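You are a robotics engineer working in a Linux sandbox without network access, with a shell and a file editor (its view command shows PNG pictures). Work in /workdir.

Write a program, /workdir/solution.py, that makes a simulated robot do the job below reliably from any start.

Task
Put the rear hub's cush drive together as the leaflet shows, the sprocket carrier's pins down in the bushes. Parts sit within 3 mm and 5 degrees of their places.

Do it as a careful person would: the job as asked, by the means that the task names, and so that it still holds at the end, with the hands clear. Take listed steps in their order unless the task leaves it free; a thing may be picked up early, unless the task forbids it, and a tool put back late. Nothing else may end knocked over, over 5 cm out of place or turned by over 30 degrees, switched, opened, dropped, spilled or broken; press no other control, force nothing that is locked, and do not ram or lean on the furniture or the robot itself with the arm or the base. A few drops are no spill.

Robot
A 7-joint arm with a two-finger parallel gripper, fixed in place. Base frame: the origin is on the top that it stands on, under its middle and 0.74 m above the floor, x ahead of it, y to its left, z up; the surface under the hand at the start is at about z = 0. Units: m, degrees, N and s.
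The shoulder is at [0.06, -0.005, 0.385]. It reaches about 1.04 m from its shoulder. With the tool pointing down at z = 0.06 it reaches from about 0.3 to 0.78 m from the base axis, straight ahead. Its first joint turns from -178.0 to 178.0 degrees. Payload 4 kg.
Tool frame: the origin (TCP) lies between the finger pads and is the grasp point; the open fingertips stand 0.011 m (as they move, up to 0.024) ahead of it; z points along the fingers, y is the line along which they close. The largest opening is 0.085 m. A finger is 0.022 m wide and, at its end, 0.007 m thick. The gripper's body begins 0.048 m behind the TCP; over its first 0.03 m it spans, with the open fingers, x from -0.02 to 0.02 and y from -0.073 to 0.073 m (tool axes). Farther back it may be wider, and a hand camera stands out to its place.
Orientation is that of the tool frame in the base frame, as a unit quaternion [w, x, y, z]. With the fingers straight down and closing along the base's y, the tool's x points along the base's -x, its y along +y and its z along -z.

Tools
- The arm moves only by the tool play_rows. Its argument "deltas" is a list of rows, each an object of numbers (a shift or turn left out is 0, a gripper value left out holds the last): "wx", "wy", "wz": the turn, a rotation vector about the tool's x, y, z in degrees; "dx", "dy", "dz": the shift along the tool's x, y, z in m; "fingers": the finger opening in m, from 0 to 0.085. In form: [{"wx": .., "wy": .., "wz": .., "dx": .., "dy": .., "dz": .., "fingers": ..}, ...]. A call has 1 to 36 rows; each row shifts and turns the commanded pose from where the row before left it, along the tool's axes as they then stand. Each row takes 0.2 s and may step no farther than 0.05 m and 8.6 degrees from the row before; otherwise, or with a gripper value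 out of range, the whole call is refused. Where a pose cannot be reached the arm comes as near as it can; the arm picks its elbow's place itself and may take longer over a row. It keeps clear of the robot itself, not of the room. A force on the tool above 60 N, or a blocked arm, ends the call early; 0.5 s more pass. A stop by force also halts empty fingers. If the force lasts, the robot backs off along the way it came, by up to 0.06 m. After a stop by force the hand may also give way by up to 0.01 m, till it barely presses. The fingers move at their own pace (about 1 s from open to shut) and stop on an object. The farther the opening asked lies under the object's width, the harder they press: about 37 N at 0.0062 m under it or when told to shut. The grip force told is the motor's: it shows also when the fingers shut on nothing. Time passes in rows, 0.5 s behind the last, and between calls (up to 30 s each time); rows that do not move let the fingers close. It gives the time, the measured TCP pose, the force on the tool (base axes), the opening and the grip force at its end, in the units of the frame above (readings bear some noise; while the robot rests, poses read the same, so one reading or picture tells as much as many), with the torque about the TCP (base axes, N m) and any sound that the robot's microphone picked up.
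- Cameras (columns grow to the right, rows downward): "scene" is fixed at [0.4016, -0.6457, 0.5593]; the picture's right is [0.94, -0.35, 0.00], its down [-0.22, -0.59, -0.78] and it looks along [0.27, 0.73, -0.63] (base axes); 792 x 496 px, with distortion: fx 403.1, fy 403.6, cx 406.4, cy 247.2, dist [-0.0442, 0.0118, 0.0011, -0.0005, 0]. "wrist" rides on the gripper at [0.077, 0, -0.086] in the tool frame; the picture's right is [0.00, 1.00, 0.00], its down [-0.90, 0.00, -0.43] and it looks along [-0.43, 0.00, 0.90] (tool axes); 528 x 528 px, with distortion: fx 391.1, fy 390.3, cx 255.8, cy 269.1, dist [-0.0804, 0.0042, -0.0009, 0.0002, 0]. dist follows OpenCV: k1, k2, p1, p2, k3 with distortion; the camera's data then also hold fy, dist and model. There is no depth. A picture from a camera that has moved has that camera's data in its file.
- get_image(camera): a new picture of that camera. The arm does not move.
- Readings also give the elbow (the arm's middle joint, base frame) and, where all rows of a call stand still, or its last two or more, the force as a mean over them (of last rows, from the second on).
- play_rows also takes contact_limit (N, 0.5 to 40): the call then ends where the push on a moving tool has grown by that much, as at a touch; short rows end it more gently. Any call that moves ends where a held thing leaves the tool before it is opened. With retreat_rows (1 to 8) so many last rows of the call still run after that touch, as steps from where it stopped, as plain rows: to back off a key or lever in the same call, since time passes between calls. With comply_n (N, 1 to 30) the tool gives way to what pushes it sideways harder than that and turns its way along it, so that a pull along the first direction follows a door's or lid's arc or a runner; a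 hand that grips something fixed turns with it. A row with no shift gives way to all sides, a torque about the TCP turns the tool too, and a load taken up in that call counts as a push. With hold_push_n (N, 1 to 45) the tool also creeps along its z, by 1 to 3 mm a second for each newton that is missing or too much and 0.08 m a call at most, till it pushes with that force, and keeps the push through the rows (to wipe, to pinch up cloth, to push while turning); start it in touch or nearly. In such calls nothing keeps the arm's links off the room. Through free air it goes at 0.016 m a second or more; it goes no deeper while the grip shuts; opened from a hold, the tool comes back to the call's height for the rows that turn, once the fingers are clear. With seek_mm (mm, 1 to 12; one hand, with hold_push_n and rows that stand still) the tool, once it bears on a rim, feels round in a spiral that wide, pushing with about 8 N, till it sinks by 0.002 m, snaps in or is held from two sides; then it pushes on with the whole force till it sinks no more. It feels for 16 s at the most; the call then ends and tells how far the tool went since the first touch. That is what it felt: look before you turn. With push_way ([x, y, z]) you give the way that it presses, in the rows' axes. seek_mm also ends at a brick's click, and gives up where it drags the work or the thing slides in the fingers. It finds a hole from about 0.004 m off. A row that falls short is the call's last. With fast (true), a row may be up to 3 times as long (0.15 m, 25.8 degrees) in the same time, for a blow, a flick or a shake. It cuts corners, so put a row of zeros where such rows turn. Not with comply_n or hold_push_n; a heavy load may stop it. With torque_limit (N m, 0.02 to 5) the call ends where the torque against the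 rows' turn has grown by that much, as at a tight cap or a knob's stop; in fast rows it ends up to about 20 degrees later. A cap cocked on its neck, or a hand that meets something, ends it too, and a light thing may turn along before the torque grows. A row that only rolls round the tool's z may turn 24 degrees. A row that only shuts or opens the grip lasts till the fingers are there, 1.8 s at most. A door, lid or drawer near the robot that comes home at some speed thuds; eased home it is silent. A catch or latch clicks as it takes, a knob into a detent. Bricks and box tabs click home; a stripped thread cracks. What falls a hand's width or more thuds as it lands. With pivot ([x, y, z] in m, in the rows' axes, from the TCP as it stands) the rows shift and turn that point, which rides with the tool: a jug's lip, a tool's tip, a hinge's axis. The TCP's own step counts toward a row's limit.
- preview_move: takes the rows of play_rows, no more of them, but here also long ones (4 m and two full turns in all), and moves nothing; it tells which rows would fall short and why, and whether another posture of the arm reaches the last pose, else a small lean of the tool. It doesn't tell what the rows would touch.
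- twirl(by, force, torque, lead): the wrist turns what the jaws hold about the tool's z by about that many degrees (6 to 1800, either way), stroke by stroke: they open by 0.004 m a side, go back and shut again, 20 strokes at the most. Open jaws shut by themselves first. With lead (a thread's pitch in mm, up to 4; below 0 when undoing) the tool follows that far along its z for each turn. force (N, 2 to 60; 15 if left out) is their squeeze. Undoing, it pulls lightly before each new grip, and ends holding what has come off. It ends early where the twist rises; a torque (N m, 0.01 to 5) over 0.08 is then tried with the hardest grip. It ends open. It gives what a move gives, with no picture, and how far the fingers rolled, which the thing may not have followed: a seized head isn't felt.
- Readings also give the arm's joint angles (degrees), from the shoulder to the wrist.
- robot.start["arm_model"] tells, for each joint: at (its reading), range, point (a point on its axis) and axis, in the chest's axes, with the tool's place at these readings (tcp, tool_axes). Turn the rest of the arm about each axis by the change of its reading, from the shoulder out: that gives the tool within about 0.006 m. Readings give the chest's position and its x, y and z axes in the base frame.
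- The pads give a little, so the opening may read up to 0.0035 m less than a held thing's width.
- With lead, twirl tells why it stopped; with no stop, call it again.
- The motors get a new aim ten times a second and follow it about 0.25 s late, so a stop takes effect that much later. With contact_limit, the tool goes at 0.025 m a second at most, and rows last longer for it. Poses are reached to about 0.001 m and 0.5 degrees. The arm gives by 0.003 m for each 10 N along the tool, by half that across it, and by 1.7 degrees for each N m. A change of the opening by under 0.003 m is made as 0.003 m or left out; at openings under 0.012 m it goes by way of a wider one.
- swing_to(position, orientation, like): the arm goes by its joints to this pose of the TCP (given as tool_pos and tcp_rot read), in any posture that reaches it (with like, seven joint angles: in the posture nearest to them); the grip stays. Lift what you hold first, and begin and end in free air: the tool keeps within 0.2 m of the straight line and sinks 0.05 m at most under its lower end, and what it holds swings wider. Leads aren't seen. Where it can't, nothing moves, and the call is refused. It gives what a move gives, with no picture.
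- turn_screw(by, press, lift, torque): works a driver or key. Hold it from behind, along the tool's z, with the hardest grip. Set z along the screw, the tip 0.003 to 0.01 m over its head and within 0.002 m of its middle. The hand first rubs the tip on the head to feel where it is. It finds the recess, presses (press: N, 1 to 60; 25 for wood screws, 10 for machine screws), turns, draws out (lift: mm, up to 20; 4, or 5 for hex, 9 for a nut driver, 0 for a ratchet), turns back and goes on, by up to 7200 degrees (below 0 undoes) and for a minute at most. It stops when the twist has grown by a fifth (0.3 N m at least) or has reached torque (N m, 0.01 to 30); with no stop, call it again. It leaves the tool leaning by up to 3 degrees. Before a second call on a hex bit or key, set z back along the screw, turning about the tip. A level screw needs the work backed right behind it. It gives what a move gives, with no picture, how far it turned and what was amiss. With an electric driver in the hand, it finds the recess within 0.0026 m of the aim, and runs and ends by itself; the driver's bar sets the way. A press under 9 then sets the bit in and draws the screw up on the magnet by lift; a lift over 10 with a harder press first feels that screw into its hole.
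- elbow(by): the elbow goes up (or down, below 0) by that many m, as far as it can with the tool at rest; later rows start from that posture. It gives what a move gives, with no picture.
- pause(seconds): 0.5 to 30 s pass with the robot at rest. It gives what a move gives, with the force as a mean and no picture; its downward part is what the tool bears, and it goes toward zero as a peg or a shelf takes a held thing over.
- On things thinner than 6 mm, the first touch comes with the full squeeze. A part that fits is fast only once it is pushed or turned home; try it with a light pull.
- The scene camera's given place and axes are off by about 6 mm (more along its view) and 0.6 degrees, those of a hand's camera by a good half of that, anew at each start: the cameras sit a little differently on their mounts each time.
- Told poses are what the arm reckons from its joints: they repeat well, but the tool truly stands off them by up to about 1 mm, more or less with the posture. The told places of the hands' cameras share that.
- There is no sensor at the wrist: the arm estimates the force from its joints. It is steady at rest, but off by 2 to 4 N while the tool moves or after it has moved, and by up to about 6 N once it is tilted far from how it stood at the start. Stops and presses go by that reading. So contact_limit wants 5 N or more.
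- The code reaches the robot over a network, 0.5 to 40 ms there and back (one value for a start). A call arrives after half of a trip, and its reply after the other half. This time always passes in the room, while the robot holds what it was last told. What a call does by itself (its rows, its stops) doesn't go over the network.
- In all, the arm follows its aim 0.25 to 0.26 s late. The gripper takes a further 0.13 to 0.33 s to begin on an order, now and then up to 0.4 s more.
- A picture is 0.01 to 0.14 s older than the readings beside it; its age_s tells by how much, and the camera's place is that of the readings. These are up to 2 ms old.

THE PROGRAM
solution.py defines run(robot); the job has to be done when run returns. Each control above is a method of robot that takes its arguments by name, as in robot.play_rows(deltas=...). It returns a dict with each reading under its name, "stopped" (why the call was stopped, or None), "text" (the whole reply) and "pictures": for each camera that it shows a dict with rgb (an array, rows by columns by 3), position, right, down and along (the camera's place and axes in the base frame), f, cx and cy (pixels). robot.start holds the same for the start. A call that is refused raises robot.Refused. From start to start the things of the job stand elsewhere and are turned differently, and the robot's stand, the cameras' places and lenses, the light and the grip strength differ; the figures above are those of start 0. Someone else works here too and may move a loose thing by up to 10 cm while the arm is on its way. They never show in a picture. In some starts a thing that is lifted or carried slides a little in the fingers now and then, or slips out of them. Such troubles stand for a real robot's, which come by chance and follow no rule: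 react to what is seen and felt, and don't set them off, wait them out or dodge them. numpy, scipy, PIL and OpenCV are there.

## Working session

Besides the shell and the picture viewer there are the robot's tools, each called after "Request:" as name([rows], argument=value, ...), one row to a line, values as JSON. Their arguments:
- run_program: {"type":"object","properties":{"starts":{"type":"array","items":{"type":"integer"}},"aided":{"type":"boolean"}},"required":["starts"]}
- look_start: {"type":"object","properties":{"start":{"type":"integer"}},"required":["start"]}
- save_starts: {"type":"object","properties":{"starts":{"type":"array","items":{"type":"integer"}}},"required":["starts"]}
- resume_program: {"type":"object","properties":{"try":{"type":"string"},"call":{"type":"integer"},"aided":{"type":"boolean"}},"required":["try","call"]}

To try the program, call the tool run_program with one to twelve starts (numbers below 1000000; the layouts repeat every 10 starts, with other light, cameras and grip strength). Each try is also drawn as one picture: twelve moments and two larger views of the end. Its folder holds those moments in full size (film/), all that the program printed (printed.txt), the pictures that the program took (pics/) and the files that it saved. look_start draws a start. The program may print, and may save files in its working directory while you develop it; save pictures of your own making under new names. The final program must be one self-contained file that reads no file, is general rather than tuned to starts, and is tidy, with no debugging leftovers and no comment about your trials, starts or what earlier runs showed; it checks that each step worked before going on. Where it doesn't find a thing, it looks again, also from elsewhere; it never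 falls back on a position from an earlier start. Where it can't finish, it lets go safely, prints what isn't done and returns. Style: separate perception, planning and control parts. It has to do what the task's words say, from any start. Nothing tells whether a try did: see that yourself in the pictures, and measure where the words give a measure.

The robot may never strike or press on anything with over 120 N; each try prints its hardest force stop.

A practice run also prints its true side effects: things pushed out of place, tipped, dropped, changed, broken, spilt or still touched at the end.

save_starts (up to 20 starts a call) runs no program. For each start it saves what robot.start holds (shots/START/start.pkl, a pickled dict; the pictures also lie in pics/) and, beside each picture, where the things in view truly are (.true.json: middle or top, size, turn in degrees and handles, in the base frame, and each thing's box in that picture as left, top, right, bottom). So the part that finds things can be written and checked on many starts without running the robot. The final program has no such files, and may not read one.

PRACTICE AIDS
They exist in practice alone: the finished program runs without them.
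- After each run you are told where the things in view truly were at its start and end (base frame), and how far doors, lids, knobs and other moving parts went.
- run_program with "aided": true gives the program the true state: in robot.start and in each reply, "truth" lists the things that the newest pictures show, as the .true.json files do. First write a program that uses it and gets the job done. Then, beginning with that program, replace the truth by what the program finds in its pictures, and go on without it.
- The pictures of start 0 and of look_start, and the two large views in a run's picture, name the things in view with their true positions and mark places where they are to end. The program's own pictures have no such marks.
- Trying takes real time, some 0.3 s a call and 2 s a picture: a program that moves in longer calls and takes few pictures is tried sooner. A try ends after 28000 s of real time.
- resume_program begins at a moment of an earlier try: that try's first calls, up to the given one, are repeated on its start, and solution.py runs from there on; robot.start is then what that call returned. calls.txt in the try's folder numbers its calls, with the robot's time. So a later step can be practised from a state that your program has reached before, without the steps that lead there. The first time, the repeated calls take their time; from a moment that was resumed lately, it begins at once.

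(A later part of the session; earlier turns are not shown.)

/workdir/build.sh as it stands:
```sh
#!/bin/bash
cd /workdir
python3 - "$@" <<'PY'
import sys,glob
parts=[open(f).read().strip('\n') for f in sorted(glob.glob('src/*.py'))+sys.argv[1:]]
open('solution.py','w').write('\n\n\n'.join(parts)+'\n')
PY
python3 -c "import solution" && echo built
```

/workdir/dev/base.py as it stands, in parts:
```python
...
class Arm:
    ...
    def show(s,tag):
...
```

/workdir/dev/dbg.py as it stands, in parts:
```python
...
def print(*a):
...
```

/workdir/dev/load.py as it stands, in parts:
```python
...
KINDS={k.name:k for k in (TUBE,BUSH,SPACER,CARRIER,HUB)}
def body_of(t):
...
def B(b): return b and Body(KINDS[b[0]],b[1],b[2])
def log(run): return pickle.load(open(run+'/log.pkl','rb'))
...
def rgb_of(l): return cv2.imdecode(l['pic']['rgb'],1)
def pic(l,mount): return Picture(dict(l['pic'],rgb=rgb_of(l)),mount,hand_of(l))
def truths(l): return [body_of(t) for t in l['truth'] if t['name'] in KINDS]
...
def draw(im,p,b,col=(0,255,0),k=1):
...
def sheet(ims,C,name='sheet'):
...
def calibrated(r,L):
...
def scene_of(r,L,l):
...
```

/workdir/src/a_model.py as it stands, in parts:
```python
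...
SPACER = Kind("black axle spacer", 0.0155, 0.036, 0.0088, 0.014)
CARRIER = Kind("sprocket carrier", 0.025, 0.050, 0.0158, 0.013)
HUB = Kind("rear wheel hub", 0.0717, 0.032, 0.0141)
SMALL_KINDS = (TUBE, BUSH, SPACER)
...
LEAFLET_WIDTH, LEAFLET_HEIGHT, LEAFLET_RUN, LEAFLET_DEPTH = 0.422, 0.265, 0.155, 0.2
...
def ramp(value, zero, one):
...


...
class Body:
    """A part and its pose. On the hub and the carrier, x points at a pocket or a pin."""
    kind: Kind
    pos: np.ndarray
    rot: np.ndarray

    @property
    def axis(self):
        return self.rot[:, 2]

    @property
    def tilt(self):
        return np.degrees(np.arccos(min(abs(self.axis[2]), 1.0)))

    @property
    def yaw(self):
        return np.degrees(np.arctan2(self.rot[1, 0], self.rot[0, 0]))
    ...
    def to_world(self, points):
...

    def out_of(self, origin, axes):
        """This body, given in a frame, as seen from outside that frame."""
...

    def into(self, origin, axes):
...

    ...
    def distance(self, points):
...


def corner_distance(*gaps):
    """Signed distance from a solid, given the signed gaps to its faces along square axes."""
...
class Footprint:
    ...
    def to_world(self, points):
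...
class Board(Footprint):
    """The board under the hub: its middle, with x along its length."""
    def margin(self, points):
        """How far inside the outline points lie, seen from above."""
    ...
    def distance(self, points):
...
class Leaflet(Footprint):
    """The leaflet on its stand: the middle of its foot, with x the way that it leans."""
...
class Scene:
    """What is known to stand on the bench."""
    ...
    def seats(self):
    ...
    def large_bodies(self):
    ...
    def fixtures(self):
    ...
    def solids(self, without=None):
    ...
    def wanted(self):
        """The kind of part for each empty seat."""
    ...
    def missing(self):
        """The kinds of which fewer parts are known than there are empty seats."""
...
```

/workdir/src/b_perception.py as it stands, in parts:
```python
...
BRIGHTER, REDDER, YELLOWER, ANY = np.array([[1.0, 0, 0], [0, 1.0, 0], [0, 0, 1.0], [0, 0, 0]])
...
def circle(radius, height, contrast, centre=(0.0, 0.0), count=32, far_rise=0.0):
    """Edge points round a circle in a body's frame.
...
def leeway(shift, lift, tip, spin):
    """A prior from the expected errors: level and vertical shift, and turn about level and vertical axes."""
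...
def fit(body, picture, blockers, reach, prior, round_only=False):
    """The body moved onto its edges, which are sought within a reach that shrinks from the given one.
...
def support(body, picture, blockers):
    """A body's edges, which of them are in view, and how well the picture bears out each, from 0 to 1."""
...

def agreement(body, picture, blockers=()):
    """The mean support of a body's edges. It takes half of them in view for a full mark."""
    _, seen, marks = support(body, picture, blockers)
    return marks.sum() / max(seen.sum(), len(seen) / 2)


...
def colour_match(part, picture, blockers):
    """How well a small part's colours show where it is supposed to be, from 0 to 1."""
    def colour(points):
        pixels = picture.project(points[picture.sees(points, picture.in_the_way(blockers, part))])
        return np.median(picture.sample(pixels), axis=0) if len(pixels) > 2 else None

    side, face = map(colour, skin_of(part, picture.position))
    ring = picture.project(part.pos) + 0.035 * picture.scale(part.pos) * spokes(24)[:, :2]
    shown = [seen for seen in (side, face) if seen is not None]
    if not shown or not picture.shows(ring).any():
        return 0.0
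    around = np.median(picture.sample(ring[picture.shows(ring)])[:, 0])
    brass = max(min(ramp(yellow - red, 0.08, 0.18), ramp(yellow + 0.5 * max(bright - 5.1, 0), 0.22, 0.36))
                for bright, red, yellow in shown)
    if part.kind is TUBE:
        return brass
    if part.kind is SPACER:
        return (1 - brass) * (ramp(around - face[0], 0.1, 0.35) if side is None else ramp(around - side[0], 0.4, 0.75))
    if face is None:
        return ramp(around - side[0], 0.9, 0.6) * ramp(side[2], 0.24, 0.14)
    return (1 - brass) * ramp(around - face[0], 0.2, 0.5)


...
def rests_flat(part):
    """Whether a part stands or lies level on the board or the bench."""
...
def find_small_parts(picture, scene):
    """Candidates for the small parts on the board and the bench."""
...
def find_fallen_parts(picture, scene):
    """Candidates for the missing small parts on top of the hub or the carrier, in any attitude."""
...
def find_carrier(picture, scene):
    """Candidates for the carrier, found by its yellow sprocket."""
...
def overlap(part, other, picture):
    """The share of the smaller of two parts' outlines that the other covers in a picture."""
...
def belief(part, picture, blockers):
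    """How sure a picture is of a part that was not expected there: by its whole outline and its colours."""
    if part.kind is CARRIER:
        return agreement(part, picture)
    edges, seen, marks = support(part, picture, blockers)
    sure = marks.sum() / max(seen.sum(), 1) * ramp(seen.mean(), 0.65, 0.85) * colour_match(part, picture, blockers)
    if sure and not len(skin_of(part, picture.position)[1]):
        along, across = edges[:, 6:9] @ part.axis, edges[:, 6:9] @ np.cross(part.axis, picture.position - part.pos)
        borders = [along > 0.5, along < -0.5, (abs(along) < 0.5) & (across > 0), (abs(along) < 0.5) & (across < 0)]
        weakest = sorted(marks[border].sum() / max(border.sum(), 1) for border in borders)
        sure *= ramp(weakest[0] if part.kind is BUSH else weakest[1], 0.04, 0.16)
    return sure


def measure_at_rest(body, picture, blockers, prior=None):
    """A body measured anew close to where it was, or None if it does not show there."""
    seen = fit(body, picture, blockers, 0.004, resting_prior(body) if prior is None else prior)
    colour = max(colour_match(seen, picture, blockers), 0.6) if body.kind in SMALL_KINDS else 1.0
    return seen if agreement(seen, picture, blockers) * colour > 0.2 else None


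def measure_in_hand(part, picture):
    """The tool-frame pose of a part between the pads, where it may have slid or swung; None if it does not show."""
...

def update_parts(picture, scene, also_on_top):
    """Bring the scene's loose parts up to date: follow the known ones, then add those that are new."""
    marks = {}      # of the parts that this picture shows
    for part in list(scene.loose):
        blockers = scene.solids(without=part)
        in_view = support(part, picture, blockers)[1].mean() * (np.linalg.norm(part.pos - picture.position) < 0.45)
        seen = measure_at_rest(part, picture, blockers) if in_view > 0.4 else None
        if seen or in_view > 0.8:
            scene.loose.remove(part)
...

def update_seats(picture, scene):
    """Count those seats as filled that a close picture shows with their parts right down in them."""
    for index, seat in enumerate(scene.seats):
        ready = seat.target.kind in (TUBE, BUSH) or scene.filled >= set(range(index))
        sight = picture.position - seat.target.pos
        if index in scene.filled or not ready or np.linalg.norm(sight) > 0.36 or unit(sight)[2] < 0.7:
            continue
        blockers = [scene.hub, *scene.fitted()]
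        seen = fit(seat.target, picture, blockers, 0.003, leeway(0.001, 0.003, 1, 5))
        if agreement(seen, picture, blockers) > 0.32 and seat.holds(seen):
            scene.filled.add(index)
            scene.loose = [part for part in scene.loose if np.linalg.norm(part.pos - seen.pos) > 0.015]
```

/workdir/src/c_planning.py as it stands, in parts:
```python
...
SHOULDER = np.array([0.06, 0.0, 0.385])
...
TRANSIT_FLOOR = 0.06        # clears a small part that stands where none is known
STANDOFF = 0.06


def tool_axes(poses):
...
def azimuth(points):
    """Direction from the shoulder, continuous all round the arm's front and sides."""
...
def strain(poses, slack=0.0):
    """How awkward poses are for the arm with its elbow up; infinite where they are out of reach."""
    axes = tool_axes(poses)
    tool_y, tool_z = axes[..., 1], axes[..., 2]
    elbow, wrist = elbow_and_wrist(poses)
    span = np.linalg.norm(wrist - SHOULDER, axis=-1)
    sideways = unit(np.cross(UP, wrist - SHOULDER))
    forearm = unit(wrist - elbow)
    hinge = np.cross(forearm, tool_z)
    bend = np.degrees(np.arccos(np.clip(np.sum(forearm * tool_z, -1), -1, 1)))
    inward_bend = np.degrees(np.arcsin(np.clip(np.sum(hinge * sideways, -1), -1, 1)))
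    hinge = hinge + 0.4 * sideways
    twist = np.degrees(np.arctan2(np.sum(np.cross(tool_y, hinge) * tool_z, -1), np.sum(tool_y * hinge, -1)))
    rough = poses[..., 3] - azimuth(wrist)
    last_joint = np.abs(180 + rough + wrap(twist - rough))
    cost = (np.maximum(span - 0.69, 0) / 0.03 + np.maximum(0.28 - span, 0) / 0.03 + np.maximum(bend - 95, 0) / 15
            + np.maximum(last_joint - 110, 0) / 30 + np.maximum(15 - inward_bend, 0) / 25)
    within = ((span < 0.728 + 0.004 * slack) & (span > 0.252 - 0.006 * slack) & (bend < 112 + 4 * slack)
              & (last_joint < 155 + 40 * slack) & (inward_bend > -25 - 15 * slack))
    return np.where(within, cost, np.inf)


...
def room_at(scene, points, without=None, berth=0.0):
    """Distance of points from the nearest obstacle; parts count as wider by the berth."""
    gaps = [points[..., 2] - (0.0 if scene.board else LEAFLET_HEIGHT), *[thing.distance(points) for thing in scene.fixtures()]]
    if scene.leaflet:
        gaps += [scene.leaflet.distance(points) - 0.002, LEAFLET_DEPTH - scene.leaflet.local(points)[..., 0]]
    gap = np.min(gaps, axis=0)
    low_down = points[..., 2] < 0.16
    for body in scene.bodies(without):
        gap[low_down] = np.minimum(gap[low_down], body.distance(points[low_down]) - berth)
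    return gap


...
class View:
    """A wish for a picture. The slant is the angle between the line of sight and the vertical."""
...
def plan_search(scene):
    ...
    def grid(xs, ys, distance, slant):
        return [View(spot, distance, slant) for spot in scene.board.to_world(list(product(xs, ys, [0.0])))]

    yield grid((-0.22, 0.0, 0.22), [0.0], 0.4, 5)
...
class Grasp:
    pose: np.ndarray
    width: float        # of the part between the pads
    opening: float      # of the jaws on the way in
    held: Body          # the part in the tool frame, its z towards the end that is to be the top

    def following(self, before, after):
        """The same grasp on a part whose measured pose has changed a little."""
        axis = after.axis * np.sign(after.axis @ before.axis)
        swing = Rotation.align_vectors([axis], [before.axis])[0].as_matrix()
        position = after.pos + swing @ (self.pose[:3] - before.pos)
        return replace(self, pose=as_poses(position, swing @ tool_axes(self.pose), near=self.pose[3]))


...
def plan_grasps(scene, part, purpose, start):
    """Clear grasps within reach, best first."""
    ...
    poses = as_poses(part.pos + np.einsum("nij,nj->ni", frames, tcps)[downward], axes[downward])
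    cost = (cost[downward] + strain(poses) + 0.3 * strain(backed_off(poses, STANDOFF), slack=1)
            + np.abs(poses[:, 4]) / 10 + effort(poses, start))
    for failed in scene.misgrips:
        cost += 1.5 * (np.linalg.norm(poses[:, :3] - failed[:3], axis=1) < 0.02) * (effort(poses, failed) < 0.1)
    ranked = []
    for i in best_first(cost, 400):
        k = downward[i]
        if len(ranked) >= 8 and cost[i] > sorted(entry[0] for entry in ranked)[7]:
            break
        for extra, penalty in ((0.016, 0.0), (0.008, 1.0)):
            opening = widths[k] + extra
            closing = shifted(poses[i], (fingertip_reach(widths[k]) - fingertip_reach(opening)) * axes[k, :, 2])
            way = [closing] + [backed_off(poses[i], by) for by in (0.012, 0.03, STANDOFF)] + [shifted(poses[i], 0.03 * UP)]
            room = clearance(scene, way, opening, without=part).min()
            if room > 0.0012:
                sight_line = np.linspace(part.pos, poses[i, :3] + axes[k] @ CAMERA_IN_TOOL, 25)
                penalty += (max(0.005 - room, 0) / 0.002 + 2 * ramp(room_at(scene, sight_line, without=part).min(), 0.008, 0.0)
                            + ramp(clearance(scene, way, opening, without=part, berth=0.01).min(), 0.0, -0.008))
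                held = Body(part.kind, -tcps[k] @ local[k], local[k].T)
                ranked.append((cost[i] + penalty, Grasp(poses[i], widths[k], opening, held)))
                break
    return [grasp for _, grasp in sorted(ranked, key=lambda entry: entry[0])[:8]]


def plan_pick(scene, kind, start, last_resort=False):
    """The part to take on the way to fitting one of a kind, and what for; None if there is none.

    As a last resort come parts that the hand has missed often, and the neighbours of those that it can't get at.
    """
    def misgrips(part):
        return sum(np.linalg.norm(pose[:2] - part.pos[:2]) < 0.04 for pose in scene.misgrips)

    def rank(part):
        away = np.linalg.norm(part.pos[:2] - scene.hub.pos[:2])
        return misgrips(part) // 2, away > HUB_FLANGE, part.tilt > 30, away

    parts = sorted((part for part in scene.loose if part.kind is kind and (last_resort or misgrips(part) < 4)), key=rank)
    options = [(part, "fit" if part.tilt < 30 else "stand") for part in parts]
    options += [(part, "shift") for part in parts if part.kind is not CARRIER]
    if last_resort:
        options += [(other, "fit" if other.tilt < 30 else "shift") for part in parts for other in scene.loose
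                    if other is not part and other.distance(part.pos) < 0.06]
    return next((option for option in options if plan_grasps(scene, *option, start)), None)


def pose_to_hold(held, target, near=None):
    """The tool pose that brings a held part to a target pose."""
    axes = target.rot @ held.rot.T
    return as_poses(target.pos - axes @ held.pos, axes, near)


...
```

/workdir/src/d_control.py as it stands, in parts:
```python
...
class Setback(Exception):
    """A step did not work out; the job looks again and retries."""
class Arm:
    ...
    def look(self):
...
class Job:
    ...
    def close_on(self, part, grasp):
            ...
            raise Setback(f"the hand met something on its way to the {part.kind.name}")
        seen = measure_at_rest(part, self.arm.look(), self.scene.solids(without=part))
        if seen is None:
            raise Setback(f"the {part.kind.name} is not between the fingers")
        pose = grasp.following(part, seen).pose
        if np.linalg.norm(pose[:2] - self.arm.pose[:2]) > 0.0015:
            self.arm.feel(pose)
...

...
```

View /workdir/runs/012_start203/film.png

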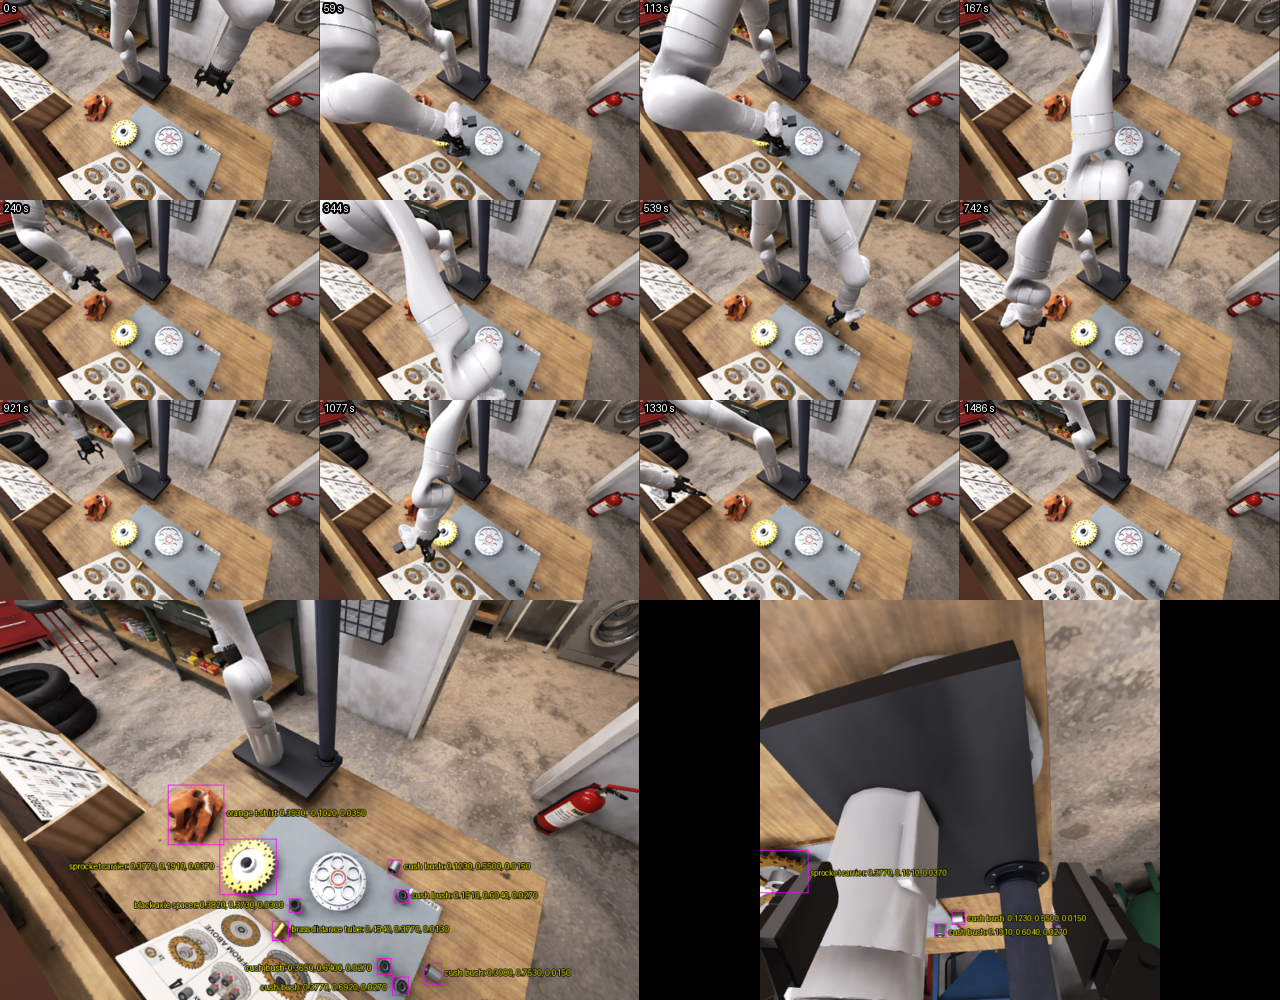

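```bash
cd /workdir; python3 - <<'E'
s=open('src/a_model.py').read()
s=s.replace('''    pos: np.ndarray
    rot: np.ndarray

    @property
    def axis''','''    pos: np.ndarray
    rot: np.ndarray
    mark: float = 1.0       # how well the last picture bore it out

    @property
    def axis''')
open('src/a_model.py','w').write(s)

s=open('src/b_perception.py').read()
s=s.replace('''        return (1 - brass) * (ramp(around - face[0], 0.1, 0.35) if side is None else ramp(around - side[0], 0.4, 0.75))
''','''        dark = ramp(around - face[0], 0.1, 0.35) if side is None else ramp(around - side[0], 0.5, 0.85)
        return dark * ramp(shown[0][2], 0.22, 0.14)
''')
s=s.replace('''    colour = max(colour_match(seen, picture, blockers), 0.6) if body.kind in SMALL_KINDS else 1.0
    return seen if agreement(seen, picture, blockers) * colour > 0.2 else None
''','''    colour = colour_match(seen, picture, blockers) if body.kind in SMALL_KINDS else 1.0
    seen.mark = agreement(seen, picture, blockers) * (0.4 + 0.6 * colour)
    return seen if seen.mark > 0.2 else None
''')
s=s.replace('''def agreement(body''','''def share_in_view(body, picture, blockers):
    return support(body, picture, blockers)[1].mean()


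def agreement(body''')
a=s.index('def update_parts'); b=s.index('def update_seats')
s=s[:a]+'''def follow_parts(picture, scene):
    """Measure the known loose parts anew and forget those that ought to show but don't. Gives those that show."""
    shown = []
    for part in list(scene.loose):
        blockers = scene.solids(without=part)
        in_view = share_in_view(part, picture, blockers) * (np.linalg.norm(part.pos - picture.position) < 0.45)
        seen = measure_at_rest(part, picture, blockers) if in_view > 0.4 else None
        if seen or in_view > 0.8:
            scene.loose.remove(part)
        if seen:
            scene.loose.append(seen)
            shown.append(seen)
    return shown


def update_parts(picture, scene, fallen_parts):
    """Bring the scene's loose parts up to date: follow the known ones, then add those that are new."""
    shown = follow_parts(picture, scene)

    def same_thing(part, other):
        if CARRIER in (part.kind, other.kind):
            return part.kind is other.kind
        return overlap(part, other, picture) > 0.3 if other in shown else np.linalg.norm(part.pos - other.pos) < 0.025

    def admit(candidates):
        blockers = scene.fixtures() + scene.large_bodies()
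        rated = [replace(part, mark=belief(part, picture, blockers)) for part in candidates]
        for part in sorted(rated, key=lambda part: -part.mark):
            rivals = [other for other in scene.loose if same_thing(part, other)]
            least = 0.21 + 0.15 * ramp(-scene.board.margin(part.pos), 0.08, 0.2)
            if part.mark > max([least] + [rival.mark + 0.03 for rival in rivals if rival in shown]):
                scene.loose = [other for other in scene.loose if other not in rivals] + [part]
                shown.append(part)

    if CARRIER in scene.wanted() and not any(part.kind is CARRIER and part.mark > 0.35 for part in shown):
        admit(find_carrier(picture, scene))
    admit(find_small_parts(picture, scene))
    if fallen_parts and scene.missing():
        admit(find_fallen_parts(picture, scene))
    for kind in SMALL_KINDS:
        surplus = sorted((part for part in scene.loose if part.kind is kind), key=lambda part: -part.mark)[scene.wanted().count(kind):]
        scene.loose = [part for part in scene.loose if part not in surplus or part.mark > 0.35]


'''+s[b:]
s=s.replace('''    sure = marks.sum() / max(seen.sum(), 1) * ramp(seen.mean(), 0.65, 0.85) * colour_match(part, picture, blockers)
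''','''    sure = marks.sum() / max(seen.sum(), 1) * ramp(seen.mean(), 0.65, 0.85) * colour_match(part, picture, blockers)
    sure *= 1.0 if rests_flat(part) else 0.8
''')
open('src/b_perception.py','w').write(s)

s=open('src/c_planning.py').read()
s=s.replace('''    gaps = [points[..., 2] - (0.0 if scene.board else LEAFLET_HEIGHT), *[thing.distance(points) for thing in scene.fixtures()]]
''','''    surveyed = scene.board.margin(points) + SURVEYED_BORDER if scene.board else np.full(points.shape[:-1], -1.0)
    gaps = [points[..., 2], corner_distance(surveyed, points[..., 2] - LEAFLET_HEIGHT),
            *[thing.distance(points) for thing in scene.fixtures()]]
''')
s=s.replace('''STANDOFF = 0.06
''','''STANDOFF = 0.06
SURVEYED_BORDER = 0.35      # farther from the board, the bench counts as blocked up to the leaflet's height
''')
s=s.replace('''              & (last_joint < 155 + 40 * slack) & (inward_bend > -25 - 15 * slack))''','''              & (last_joint < 155 + 40 * slack) & (inward_bend > -25 - 15 * slack)
              & (np.linalg.norm(poses[..., :2] - SHOULDER[:2], axis=-1) > 0.2 - 0.03 * slack))''')
s=s.replace('''        return [View(spot, distance, slant) for spot in scene.board.to_world(list(product(xs, ys, [0.0])))]
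''','''        spots = scene.board.to_world(list(product(xs, ys, [0.0])))
        return [View(spot, distance, slant) for spot in spots if np.linalg.norm(spot[:2] - SHOULDER[:2]) > 0.18]
''')
s=s.replace('''    held: Body          # the part in the tool frame, its z towards the end that is to be the top
''','''    held: Body          # the part in the tool frame, its z towards the end that is to be the top
    cost: float
''')
s=s.replace("cost[i] > sorted(entry[0] for entry in ranked)[7]","cost[i] > sorted(grasp.cost for grasp in ranked)[7]")
s=s.replace("ranked.append((cost[i] + penalty, Grasp(poses[i], widths[k], opening, held)))","ranked.append(Grasp(poses[i], widths[k], opening, held, cost[i] + penalty))")
s=s.replace("return [grasp for _, grasp in sorted(ranked, key=lambda entry: entry[0])[:8]]","return sorted(ranked, key=lambda grasp: grasp.cost)[:8]")
a=s.index("    parts = sorted((part for part in scene.loose if part.kind is kind and (last_resort"); b=s.index("def pose_to_hold")
s=s[:a]+'''    def cost(part, purpose):
        return min((grasp.cost for grasp in plan_grasps(scene, part, purpose, start)), default=np.inf)

    parts = sorted((part for part in scene.loose if part.kind is kind and (last_resort or misgrips(part) < 4)), key=rank)
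    if last_resort:
        parts += [other for part in parts for other in scene.loose if other.kind is not kind and other.distance(part.pos) < 0.06]
    for part in parts:
        purpose = "fit" if part.tilt < 30 else "stand"
        direct = cost(part, purpose)
        if direct > DETOUR and part.kind is not CARRIER and cost(part, "shift") + DETOUR < direct:
            return part, "shift"
        if np.isfinite(direct):
            return part, purpose
    return None


'''+s[b:]
s=s.replace('''STANDOFF = 0.06
''','''STANDOFF = 0.06
DETOUR = 2.5                # the cost of first shifting a part to where it is easier to get at
''')
open('src/c_planning.py','w').write(s)

s=open('src/d_control.py').read()
s=s.replace('''        seen = measure_at_rest(part, self.arm.look(), self.scene.solids(without=part))
        if seen is None:
            raise Setback(f"the {part.kind.name} is not between the fingers")
        pose = grasp.following(part, seen).pose
''','''        picture, blockers = self.arm.look(), self.scene.solids(without=part)
        seen = measure_at_rest(part, picture, blockers)
        if seen is None and share_in_view(part, picture, blockers) > 0.5:
            raise Setback(f"the {part.kind.name} is not between the fingers")
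        pose = grasp.following(part, seen or part).pose
''')
open('src/d_control.py','w').write(s)
E
cat > /tmp/t20.py <<'E'
exec(open('/workdir/dev/load.py').read())
lay=json.load(open('/workdir/dev/layouts.json'))
for n in range(int(sys.argv[1]),10,2):
    T=lay[n]; s=Scene(); bs=[body_of(t) for t in T if t['name'] in KINDS]
    s.hub=[b for b in bs if b.kind is HUB][0]; s.loose=[b for b in bs if b.kind is not HUB]
    bd=[t for t in T if 'board' in t['name']][0]; s.board=Board(np.array(bd['centre'][:2]),90); lf=[t for t in T if 'leaflet' in t['name']][0]
    s.leaflet=Leaflet(np.array(lf['centre'][:2])-[.094,0],lf['yaw']+90)
    start=np.r_[s.hub.pos[:2],.15,azimuth(s.hub.pos)-180,0,0]
    for k,seat in enumerate(s.seats):
        t0=time.time(); part,purpose=plan_pick(s,seat.target.kind,start); t1=time.time()-t0
        g=plan_grasps(s,part,purpose,start)[0]
        if part.tilt>30 or g.cost>1.5:
            o=plan_grasps(s,part,'shift' if purpose!='shift' else 'stand',start)
            print(n,part.kind.name[:6],part.pos,purpose,'cost %.1f'%g.cost,g.pose[3:].round(),'other %.1f'%(o[0].cost if o else 99),o and o[0].pose[3:].round(),'%.1fs'%t1)
        s.loose.remove(part); s.filled.add(k)
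E
(python3 /tmp/t20.py 0 > /tmp/o0 2>&1 & python3 /tmp/t20.py 1 > /tmp/o1 2>&1; wait); cat /tmp/o0 /tmp/o1 | sort -s -k1,1
```

```text
1 cush b [0.465 0.703 0.015] stand cost 3.0 [-178.   -6.  -52.] other 2.8 [-178.   -6.  -45.] 1.1s
2 cush b [0.057 0.529 0.015] stand cost 1.5 [ 3.  0. 38.] other 0.2 [-177.    0.   -0.] 0.3s
2 cush b [0.066 0.696 0.015] stand cost 2.9 [ 1.  6. 32.] other 0.5 [-179.    0.    0.] 0.3s
2 cush b [0.419 0.704 0.015] stand cost 2.7 [-183.   -6.  -46.] other 2.0 [-183.   -6.  -30.] 0.6s
3 brass  [0.454 0.377 0.013] shift cost 0.2 [-180.    0.  -15.] other 8.5 [ 0. 12. 32.] 1.0s
3 cush b [0.123 0.55  0.015] stand cost 1.4 [-180.    0.   38.] other 0.2 [-180.    0.   -0.] 0.2s
3 cush b [0.308 0.753 0.015] stand cost 2.0 [-89.   0. -46.] other 0.1 [-89.  -0. -30.] 0.3s
4 cush b [0.345 0.755 0.015] stand cost 1.6 [-87.   0. -52.] other 0.1 [-87.  -0. -30.] 0.1s
5 cush b [0.306 0.759 0.015] stand cost 1.9 [-87.   0. -52.] other 0.1 [-87.  -0. -30.] 0.1s
6 cush b [0.124 0.654 0.015] stand cost 1.5 [-1.  0. 38.] other 0.2 [-181.    0.   -0.] 0.2s
7 cush b [0.254 0.809 0.015] stand cost 1.9 [-93.   0. -46.] other 0.1 [-93.   0. -30.] 0.1s
8 brass  [0.354 0.614 0.013] stand cost 1.6 [-0.  0. 32.] other 0.3 [-180.    0.  -15.] 0.5s
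8 cush b [0.019 0.692 0.015] stand cost 2.4 [-182.    0.   38.] other 0.4 [-182.    0.   15.] 0.1s
8 black  [0.354 0.335 0.015] stand cost 3.1 [-1.  0. 32.] other 0.8 [-181.    0.  -15.] 1.2s
9 cush b [0.319 0.765 0.027] fit cost 2.1 [-105.   -0.  -24.] other 0.2 [-105.    0.  -30.] 0.1s
9 cush b [0.244 0.807 0.015] stand cost 2.0 [-94.   0. -46.] other 0.1 [-94.   0. -30.] 0.1s
9 black  [0.454 0.307 0.015] stand cost 2.9 [-1.  0. 38.] other 0.6 [-181.    0.  -15.] 0.7s
```

```bash
cd /workdir; ./build.sh dev/dbg.py; for r in 200 202 208; do echo == $r; grep -n "FALSE\|stopped\|SOUND\|Looking\|preview" runs/012_start$r/trace.txt | cut -c1-220 | head -20; done; grep -A3 "insert 6" runs/012_start20[028]/trace.txt | cut -c1-200
```

```text
built
== 200
23:Looking again: the cush bush is not as it was seen.
67:       play_rows tcp [0.2051, 0.3839, 0.0952] F [1.1, 1.8, -4.7] w 0.05 E 0.6762 J [63, 46, -9, 106, 12, 36, -6] stopped in row 9: the force on the tool changed by as much a
74:       play_rows tcp [0.2047, 0.3817, 0.1287] F [0.5, 1.2, -0.2] w 0.0308 E 0.7131 J [62, 39, -10, 113, 13, 29, -6] stopped in row 5: the force on the tool changed by as much a
75:       play_rows tcp [0.2048, 0.3824, 0.1293] F [0.6, 1.5, -2.8] w 0.0308 E 0.7121 J [62, 39, -10, 113, 13, 30, -6] stopped in row 5: the force on the tool changed by as much a
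== 202
5:      observe 6 [] ['cush ', 'black'] FALSE ['bush[364.8, 286.8, 27.0]t0.0']
42:       play_rows tcp [0.1864, 0.6114, 0.038] F [-0.9, -0.3, 1.5] w 0.0296 E 0.3601 J [36, 94, -60, 53, 15, 62, 102] stopped in row 6: the force on the tool changed by as much a
53:      observe 5 [0, 1, 2, 3] [] FALSE ['bush[436.6, 705.6, 15.0]t90.0', 'spacer[400.8, 653.3, 23.7]t85.0']
59:      observe 5 [0, 1, 2, 3] [] FALSE ['bush[436.6, 705.6, 15.0]t90.0', 'spacer[400.8, 653.3, 23.7]t85.0']
61:       play_rows tcp [0.1712, 0.5967, 0.1017] F [-0.1, 0.5, -1.3] w 0.0 E 0.59 J [68, 61, -23, 69, 25, 55, -95] stopped in row 8: the held thing left the tool; the commanded pose is now the measured one
62:Looking again: the arm stopped short (stopped in row 8: the held thing left the tool; the commanded pose is now the measured one).
64:      observe 5 [0, 1, 2, 3] [] FALSE ['bush[436.6, 705.6, 15.0]t90.0', 'spacer[400.8, 653.3, 23.7]t85.0']
68:      observe 5 [0, 1, 2, 3] [] FALSE ['bush[436.6, 705.6, 15.0]t90.0', 'spacer[400.8, 653.3, 23.7]t85.0']
70:       play_rows tcp [0.1705, 0.6008, 0.0995] F [-0.2, -0.2, -0.3] w 0.0 E 0.588 J [69, 62, -22, 68, 24, 55, -95] stopped in row 7: the held thing left the tool; the commanded pose is now the measured one
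71:Looking again: the arm stopped short (stopped in row 7: the held thing left the tool; the commanded pose is now the measured one).
73:      observe 5 [0, 1, 2, 3] [] FALSE ['bush[436.6, 705.6, 15.0]t90.0', 'spacer[400.8, 653.3, 23.7]t85.0']
77:      observe 5 [0, 1, 2, 3] [] FALSE ['bush[436.6, 705.6, 15.0]t90.0', 'spacer[400.8, 653.3, 23.7]t85.0']
84:      observe 4 [0, 1, 2, 3, 4] [] FALSE ['spacer[400.8, 653.3, 23.7]t85.0']
85:Looking again: the cush bush is not as it was seen.
94:       play_rows tcp [0.2085, 0.5942, 0.0404] F [-0.9, 0.4, 0.0] w 0.0301 E 0.4011 J [49, 88, -31, 37, -10, 80, -60] stopped in row 6: the force on the tool changed by as much a
107:       play_rows tcp [0.2053, 0.4304, 0.0947] F [0.1, 0.2, -5.6] w 0.0499 E 0.678 J [65, 46, -10, 106, 14, 28, -84] stopped in row 9: the force on the tool changed by as much a
== 208
5:      observe 6 [] ['cush ', 'brass'] FALSE ['spacer[348.2, 338.4, 26.2]t83.8']
20:       play_rows tcp [0.2687, 0.5578, 0.0397] F [-6.4, -1.7, 4.3] w 0.0255 E 0.369 J [11, 93, -58, 93, 14, 11, 87] stopped in row 6: the force on the tool changed by as much a
62:       play_rows tcp [0.1029, 0.6134, 0.038] F [-0.9, -2.0, 1.3] w 0.0297 E 0.445 J [106, 82, -4, 52, 54, 77, -136] stopped in row 6: the force on the tool changed by as much a
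75:       play_rows tcp [0.1557, 0.4322, 0.095] F [-2.2, -2.6, -0.9] w 0.0501 E 0.6051 J [48, 59, -46, 98, 47, 53, -58] stopped in row 9: the force on the tool changed by as much a
83:       play_rows tcp [0.2432, 0.5792, 0.0391] F [0.5, -2.2, 0.9] w 0.0308 E 0.37 J [87, 92, -32, 37, 81, 100, -139] stopped in row 6: the force on the tool changed by as much a
runs/012_start200/trace.txt:[222s c140] insert 6
runs/012_start200/trace.txt-       play_rows tcp [0.2051, 0.3839, 0.0952] F [1.1, 1.8, -4.7] w 0.05 E 0.6762 J [63, 46, -9, 106, 12, 36, -6] stopped in row 9: the force on the tool changed by as much 
runs/012_start200/trace.txt-[234s c147] confirm {6}
runs/012_start200/trace.txt-[234s c148] search 
--
runs/012_start202/trace.txt:[379s c220] insert 6
runs/012_start202/trace.txt-       play_rows tcp [0.2053, 0.4304, 0.0947] F [0.1, 0.2, -5.6] w 0.0499 E 0.678 J [65, 46, -10, 106, 14, 28, -84] stopped in row 9: the force on the tool changed by as mu
runs/012_start202/trace.txt-[392s c227] confirm {6}
runs/012_start202/trace.txt-[392s c228] search 
--
runs/012_start208/trace.txt:[310s c175] insert 6
runs/012_start208/trace.txt-       play_rows tcp [0.1557, 0.4322, 0.095] F [-2.2, -2.6, -0.9] w 0.0501 E 0.6051 J [48, 59, -46, 98, 47, 53, -58] stopped in row 9: the force on the tool changed by as m
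runs/012_start208/trace.txt-[327s c183] confirm {6}
runs/012_start208/trace.txt-[327s c184] search 
```

View /workdir/runs/012_start208/film.png

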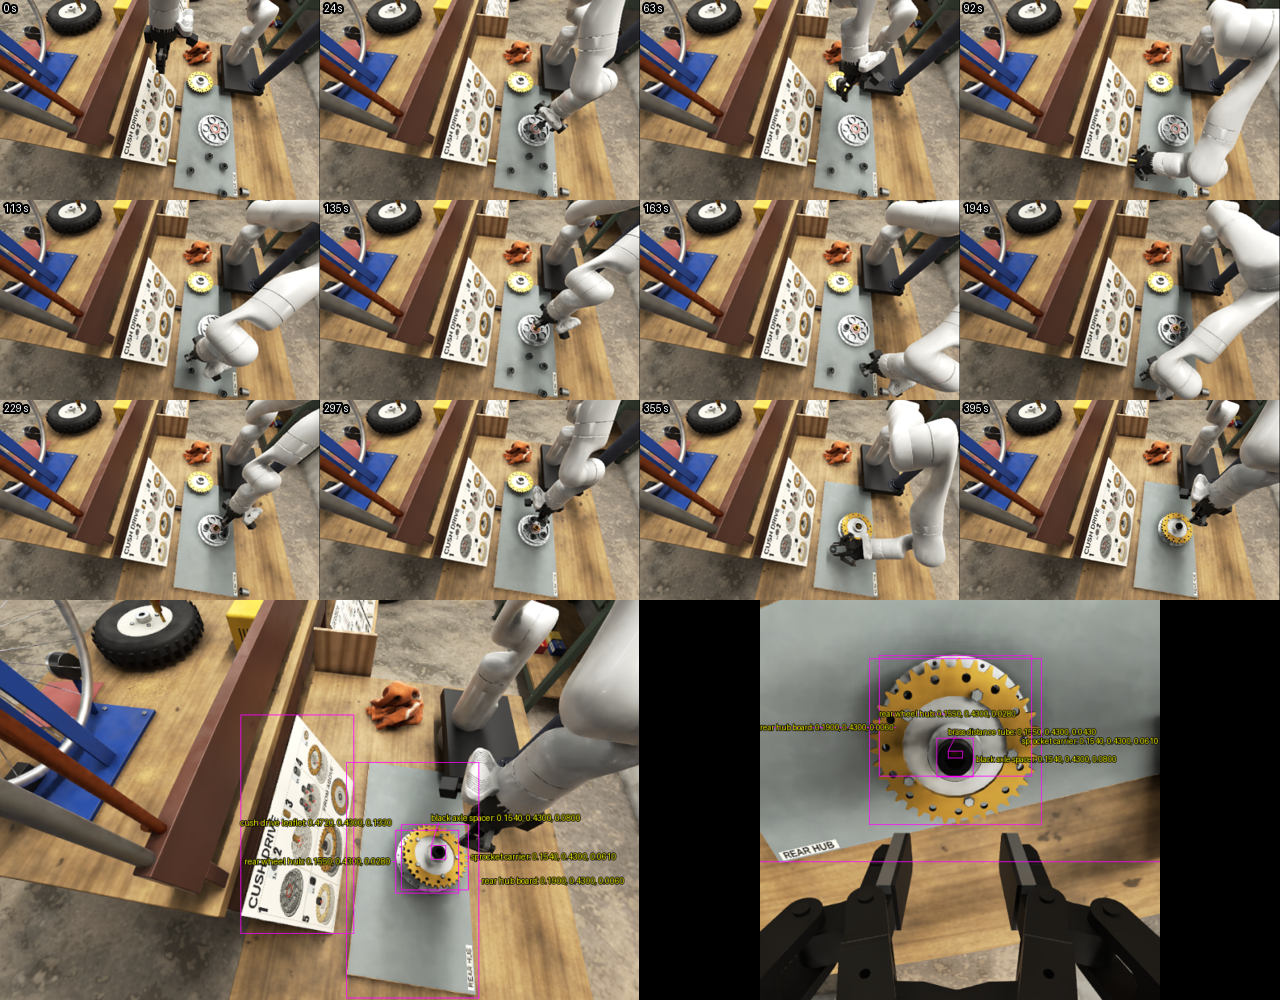

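```bash
cd /workdir; tail -12 runs/012_start200/trace.txt | cut -c1-200; cat > /tmp/t21.py <<'E'
exec(open('/workdir/dev/load.py').read())
ims=[]
for r in sorted(x[:-8] for x in glob.glob('/workdir/runs/01[0-9]_*/log.pkl')):
    L=log(r); m=L[-1]['mount'] if '012' in r else calibrated(r,L)
    for i,l in enumerate(L):
        if not l['held'] or l['tag']!='insert' or 'spacer' not in l['held'][0]: continue
        p=pic(l,m); s=scene_of(r,L,l); T=truths(l); t=[b for b in T if b.kind is SPACER][0]; c=[b for b in T if b.kind is CARRIER][0]
        w=measure_in_hand(B(l['held']).out_of(*p.hand[:2]),p).out_of(*p.hand[:2])
        q=measure_at_rest(s.seats[6].target,p,[w],leeway(.005,1e-5,.01,5)); q2=measure_at_rest(s.seats[6].target,p,[w],leeway(.005,.005,.01,5))
        A=p.hand[1]*1e3
        print(r[-3:],i,'spacer err',((w.pos-t.pos)@A).round(1),'carrier err',((q.pos-c.pos)@A).round(1),'free',((q2.pos-c.pos)@A).round(1),'held',(w.into(*p.hand[:2]).pos*1e3).round(1),'REL',((w.pos-t.pos-q.pos+c.pos)@A).round(1)[:2],((w.pos-t.pos-q2.pos+c.pos)@A).round(1)[:2],'tilt %.1f'%w.tilt)
        if '012' in r:
            im=cv2.resize(rgb_of(l)[...,::-1],None,fx=2,fy=2).copy(); draw(im,p,w,k=2); draw(im,p,q,(0,0,255),k=2); ims.append(im[150:950,130:930])
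sheet(ims[:2],2)
E
python3 /tmp/t21.py
```

```text
[234s c147] confirm {6}
[234s c148] search 
[234s c148] pick spacer[337.2, 477.1, 30.0]t0.0 fit
      observe 1 [0, 1, 2, 3, 4, 5, 6] [] 
       play_rows tcp [0.3365, 0.477, 0.0573] F [1.2, 2.4, 0.5] w 0.0468 E 0.6089 J [54, 58, -10, 84, 14, 39, 5] 
[246s c156] insert 7
       play_rows tcp [0.2047, 0.3817, 0.1287] F [0.5, 1.2, -0.2] w 0.0308 E 0.7131 J [62, 39, -10, 113, 13, 29, -6] stopped in row 5: the force on the tool changed by as much a
       play_rows tcp [0.2048, 0.3824, 0.1293] F [0.6, 1.5, -2.8] w 0.0308 E 0.7121 J [62, 39, -10, 113, 13, 30, -6] stopped in row 5: the force on the tool changed by as much a
       play_rows tcp [0.2049, 0.3798, 0.1094] F [0.8, 1.5, 9.3] w 0.0308 E 0.7009 J [62, 41, -10, 114, 16, 26, -4] 
[282s c170] confirm {6, 7}
[282s c171] withdraw
The cush drive is together.
rt2 49 spacer err [ 1.  -0.1 -0.4] carrier err [ 1.  -0.2 -0. ] free [ 1.  -0.2 -0.5] held [ 0.9 -0.4 26.6] REL [0.  0.1] [-0.1  0.1] tilt 0.6
101 40 spacer err [ 0.5 -2.1 -0.1] carrier err [ 1. -2. -0.] free [ 1. -2. -0.] held [ 0.6 -1.  28.5] REL [-0.5 -0.1] [-0.5 -0.1] tilt 0.5
103 50 spacer err [1.  0.1 1.1] carrier err [2.9 1.1 0. ] free [ 2.9  1.1 -0.1] held [ 0.7  0.5 29.2] REL [-1.9 -1. ] [-1.9 -1. ] tilt 0.2
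104 42 spacer err [-0.6  0.4  0.2] carrier err [-0.2  0.7 -0. ] free [-0.1  0.7 -0.4] held [-1.   0.7 28.5] REL [-0.5 -0.3] [-0.5 -0.3] tilt 0.2
107 48 spacer err [-1.5 -1.1  0.1] carrier err [-1.3 -1.3 -0. ] free [-1.2 -1.3 -0.5] held [-1.9 -0.8 26.5] REL [-0.2  0.3] [-0.3  0.3] tilt 0.8
107 49 spacer err [-1.7 -1.3 -0.3] carrier err [-1.  -1.2 -0. ] free [-0.9 -1.2 -0.4] held [-1.8 -0.5 27.1] REL [-0.7 -0.2] [-0.8 -0.2] tilt 0.8
108 49 spacer err [0.7 0.4 0. ] carrier err [1.6 0.3 0. ] free [ 1.7  0.3 -0.2] held [ 1.9  0.4 27.1] REL [-0.9  0.1] [-1.   0.1] tilt 0.1
109 43 spacer err [-0.2  0.8  0.4] carrier err [ 0.1  1.1 -0. ] free [ 0.1  1.1 -0. ] held [ 0.   0.8 27.6] REL [-0.3 -0.4] [-0.3 -0.4] tilt 0.5
200 41 spacer err [0.5 0.4 0. ] carrier err [ 1.5  0.  -0. ] free [ 1.5  0.  -0.1] held [-0.9  0.5 27.4] REL [-1.   0.4] [-1.   0.4] tilt 0.3
200 42 spacer err [ 0.4 -0.2  0.1] carrier err [ 1.9 -0.1 -0. ] free [ 1.9 -0.1 -0.1] held [-0.5  0.6 27.3] REL [-1.6 -0.1] [-1.6 -0.1] tilt 0.3
202 58 spacer err [-0.4 -0.1 -0.8] carrier err [ 0.8  0.7 -0. ] free [ 0.8  0.7 -0.4] held [-0.4  0.2 26.3] REL [-1.2 -0.9] [-1.2 -0.9] tilt 0.6
208 52 spacer err [-0.8  0.2 -0.1] carrier err [-0.5 -0.2  0. ] free [-0.4 -0.2 -0.3] held [ 0.1 -0.  26.6] REL [-0.3  0.4] [-0.4  0.4] tilt 0.5
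```

View /workdir/pics/sheet.png

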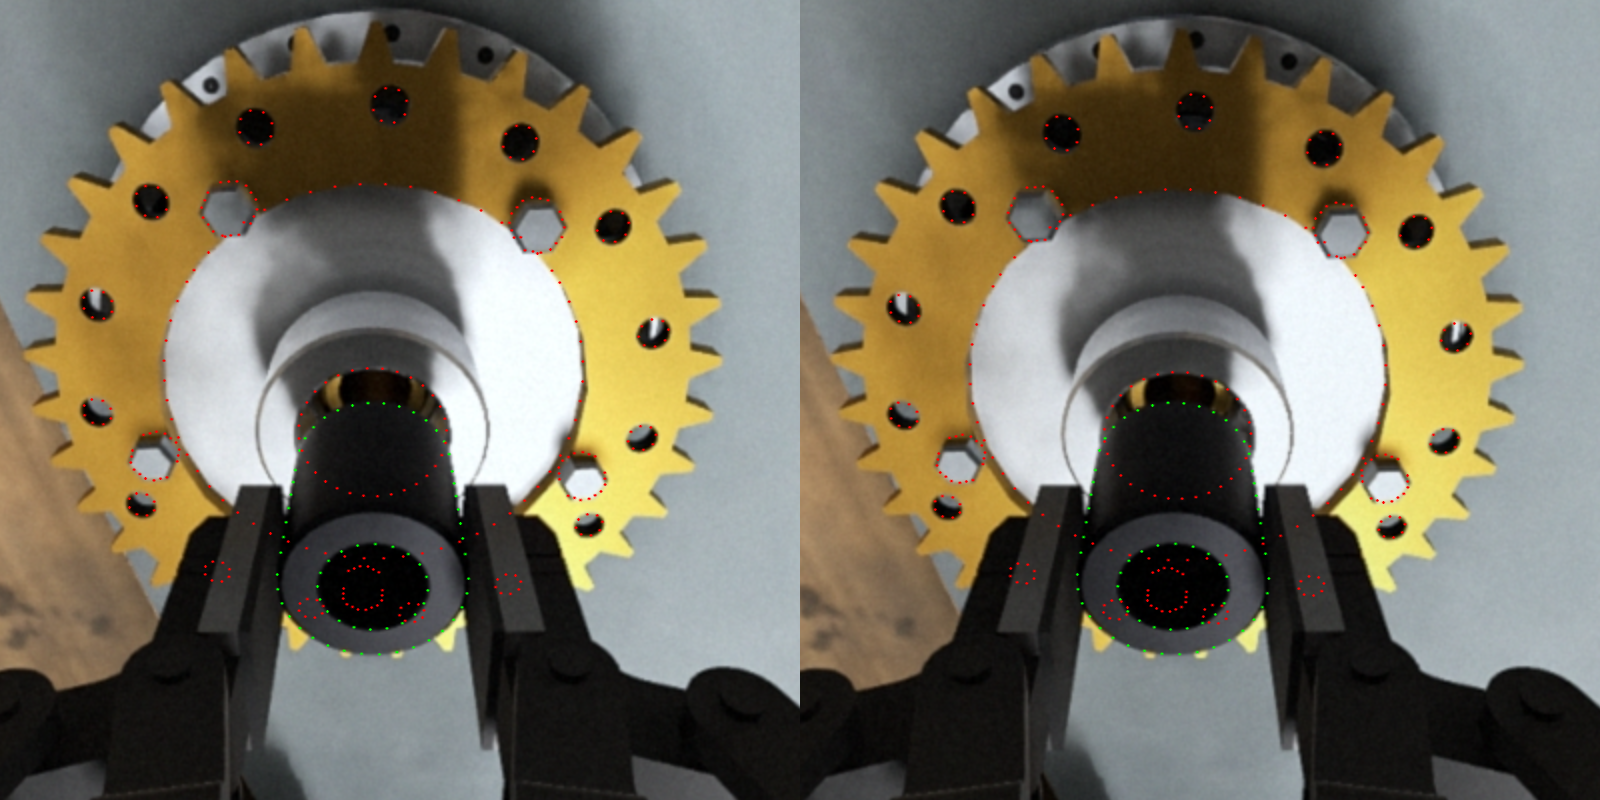

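```bash
cd /workdir; cat > /tmp/t22.py <<'E'
exec(open('/workdir/dev/load.py').read())
full=face_edges(CARRIER).copy(); n=[32,60,120,90]; cuts=np.cumsum([0]+n); groups={k:full[a:b] for k,a,b in zip(('bore','disc','holes','bolts'),cuts,cuts[1:])}
groups['boss']=circle(.0243,.025,ANY,count=48); groups['all']=full
res={}
for r in sorted(x[:-8] for x in glob.glob('/workdir/runs/01[0-9]_*/log.pkl')):
    if r.endswith('203'): continue
    L=log(r); m=L[-1]['mount'] if '012' in r else calibrated(r,L)
    for i,l in enumerate(L):
        T=[b for b in truths(l) if b.kind is CARRIER]
        if not T: continue
        c=T[0]; p=pic(l,m)
        if np.linalg.norm(c.pos-p.hand[0])>.125 or np.linalg.norm((c.pos-p.hand[0])[:2])>.01 or r[-1]=='8' and 6 not in l['filled']: continue
        blk=[b for b in truths(l) if b.kind is SPACER]
        face_edges=lambda k:full
        c0=fit(c,p,blk,.003,leeway(.005,1e-5,.01,5)); key=('held' if np.linalg.norm(c.pos-p.hand[0])<.045 else 'far')
        for k,e in groups.items():
            face_edges=lambda kk:e
            g=fit(c0,p,blk,.0015,leeway(.005,1e-5,.01,.01)); res.setdefault((key,k),[]).append(np.r_[(g.pos-c.pos)@p.hand[1]*1e3,(g.pos-c0.pos)@p.hand[1]*1e3][[0,1,3,4]])
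for k in sorted(res): v=np.array(res[k]); print(k,len(v),v.mean(0).round(2),v.std(0).round(2))
E
python3 /tmp/t22.py
```

```text
('far', 'all') 37 [ 0.61 -0.07  0.    0.  ] [1.15 0.97 0.   0.  ]
('far', 'bolts') 37 [ 0.05 -0.08 -0.56 -0.01] [1.19 1.01 0.15 0.17]
('far', 'bore') 37 [ 0.4  -0.05 -0.21  0.02] [1.24 1.16 0.26 0.45]
('far', 'boss') 37 [ 0.16 -0.12 -0.45 -0.04] [1.33 1.01 0.55 0.35]
('far', 'disc') 37 [ 0.63 -0.09  0.02 -0.02] [1.17 0.94 0.11 0.12]
('far', 'holes') 37 [ 0.7  -0.06  0.09  0.01] [1.14 0.96 0.05 0.04]
('held', 'all') 17 [ 0.52 -0.08  0.    0.  ] [0.87 0.92 0.01 0.  ]
('held', 'bolts') 17 [ 0.07 -0.03 -0.45  0.05] [0.94 0.88 0.28 0.13]
('held', 'bore') 17 [ 0.16 -0.15 -0.36 -0.06] [0.96 0.91 0.16 0.06]
('held', 'boss') 17 [-0.65 -0.18 -1.17 -0.09] [0.97 0.92 0.17 0.1 ]
('held', 'disc') 17 [ 0.73 -0.07  0.21  0.02] [0.88 0.97 0.08 0.12]
('held', 'holes') 17 [ 0.53 -0.07  0.01  0.02] [0.88 0.92 0.07 0.08]
```

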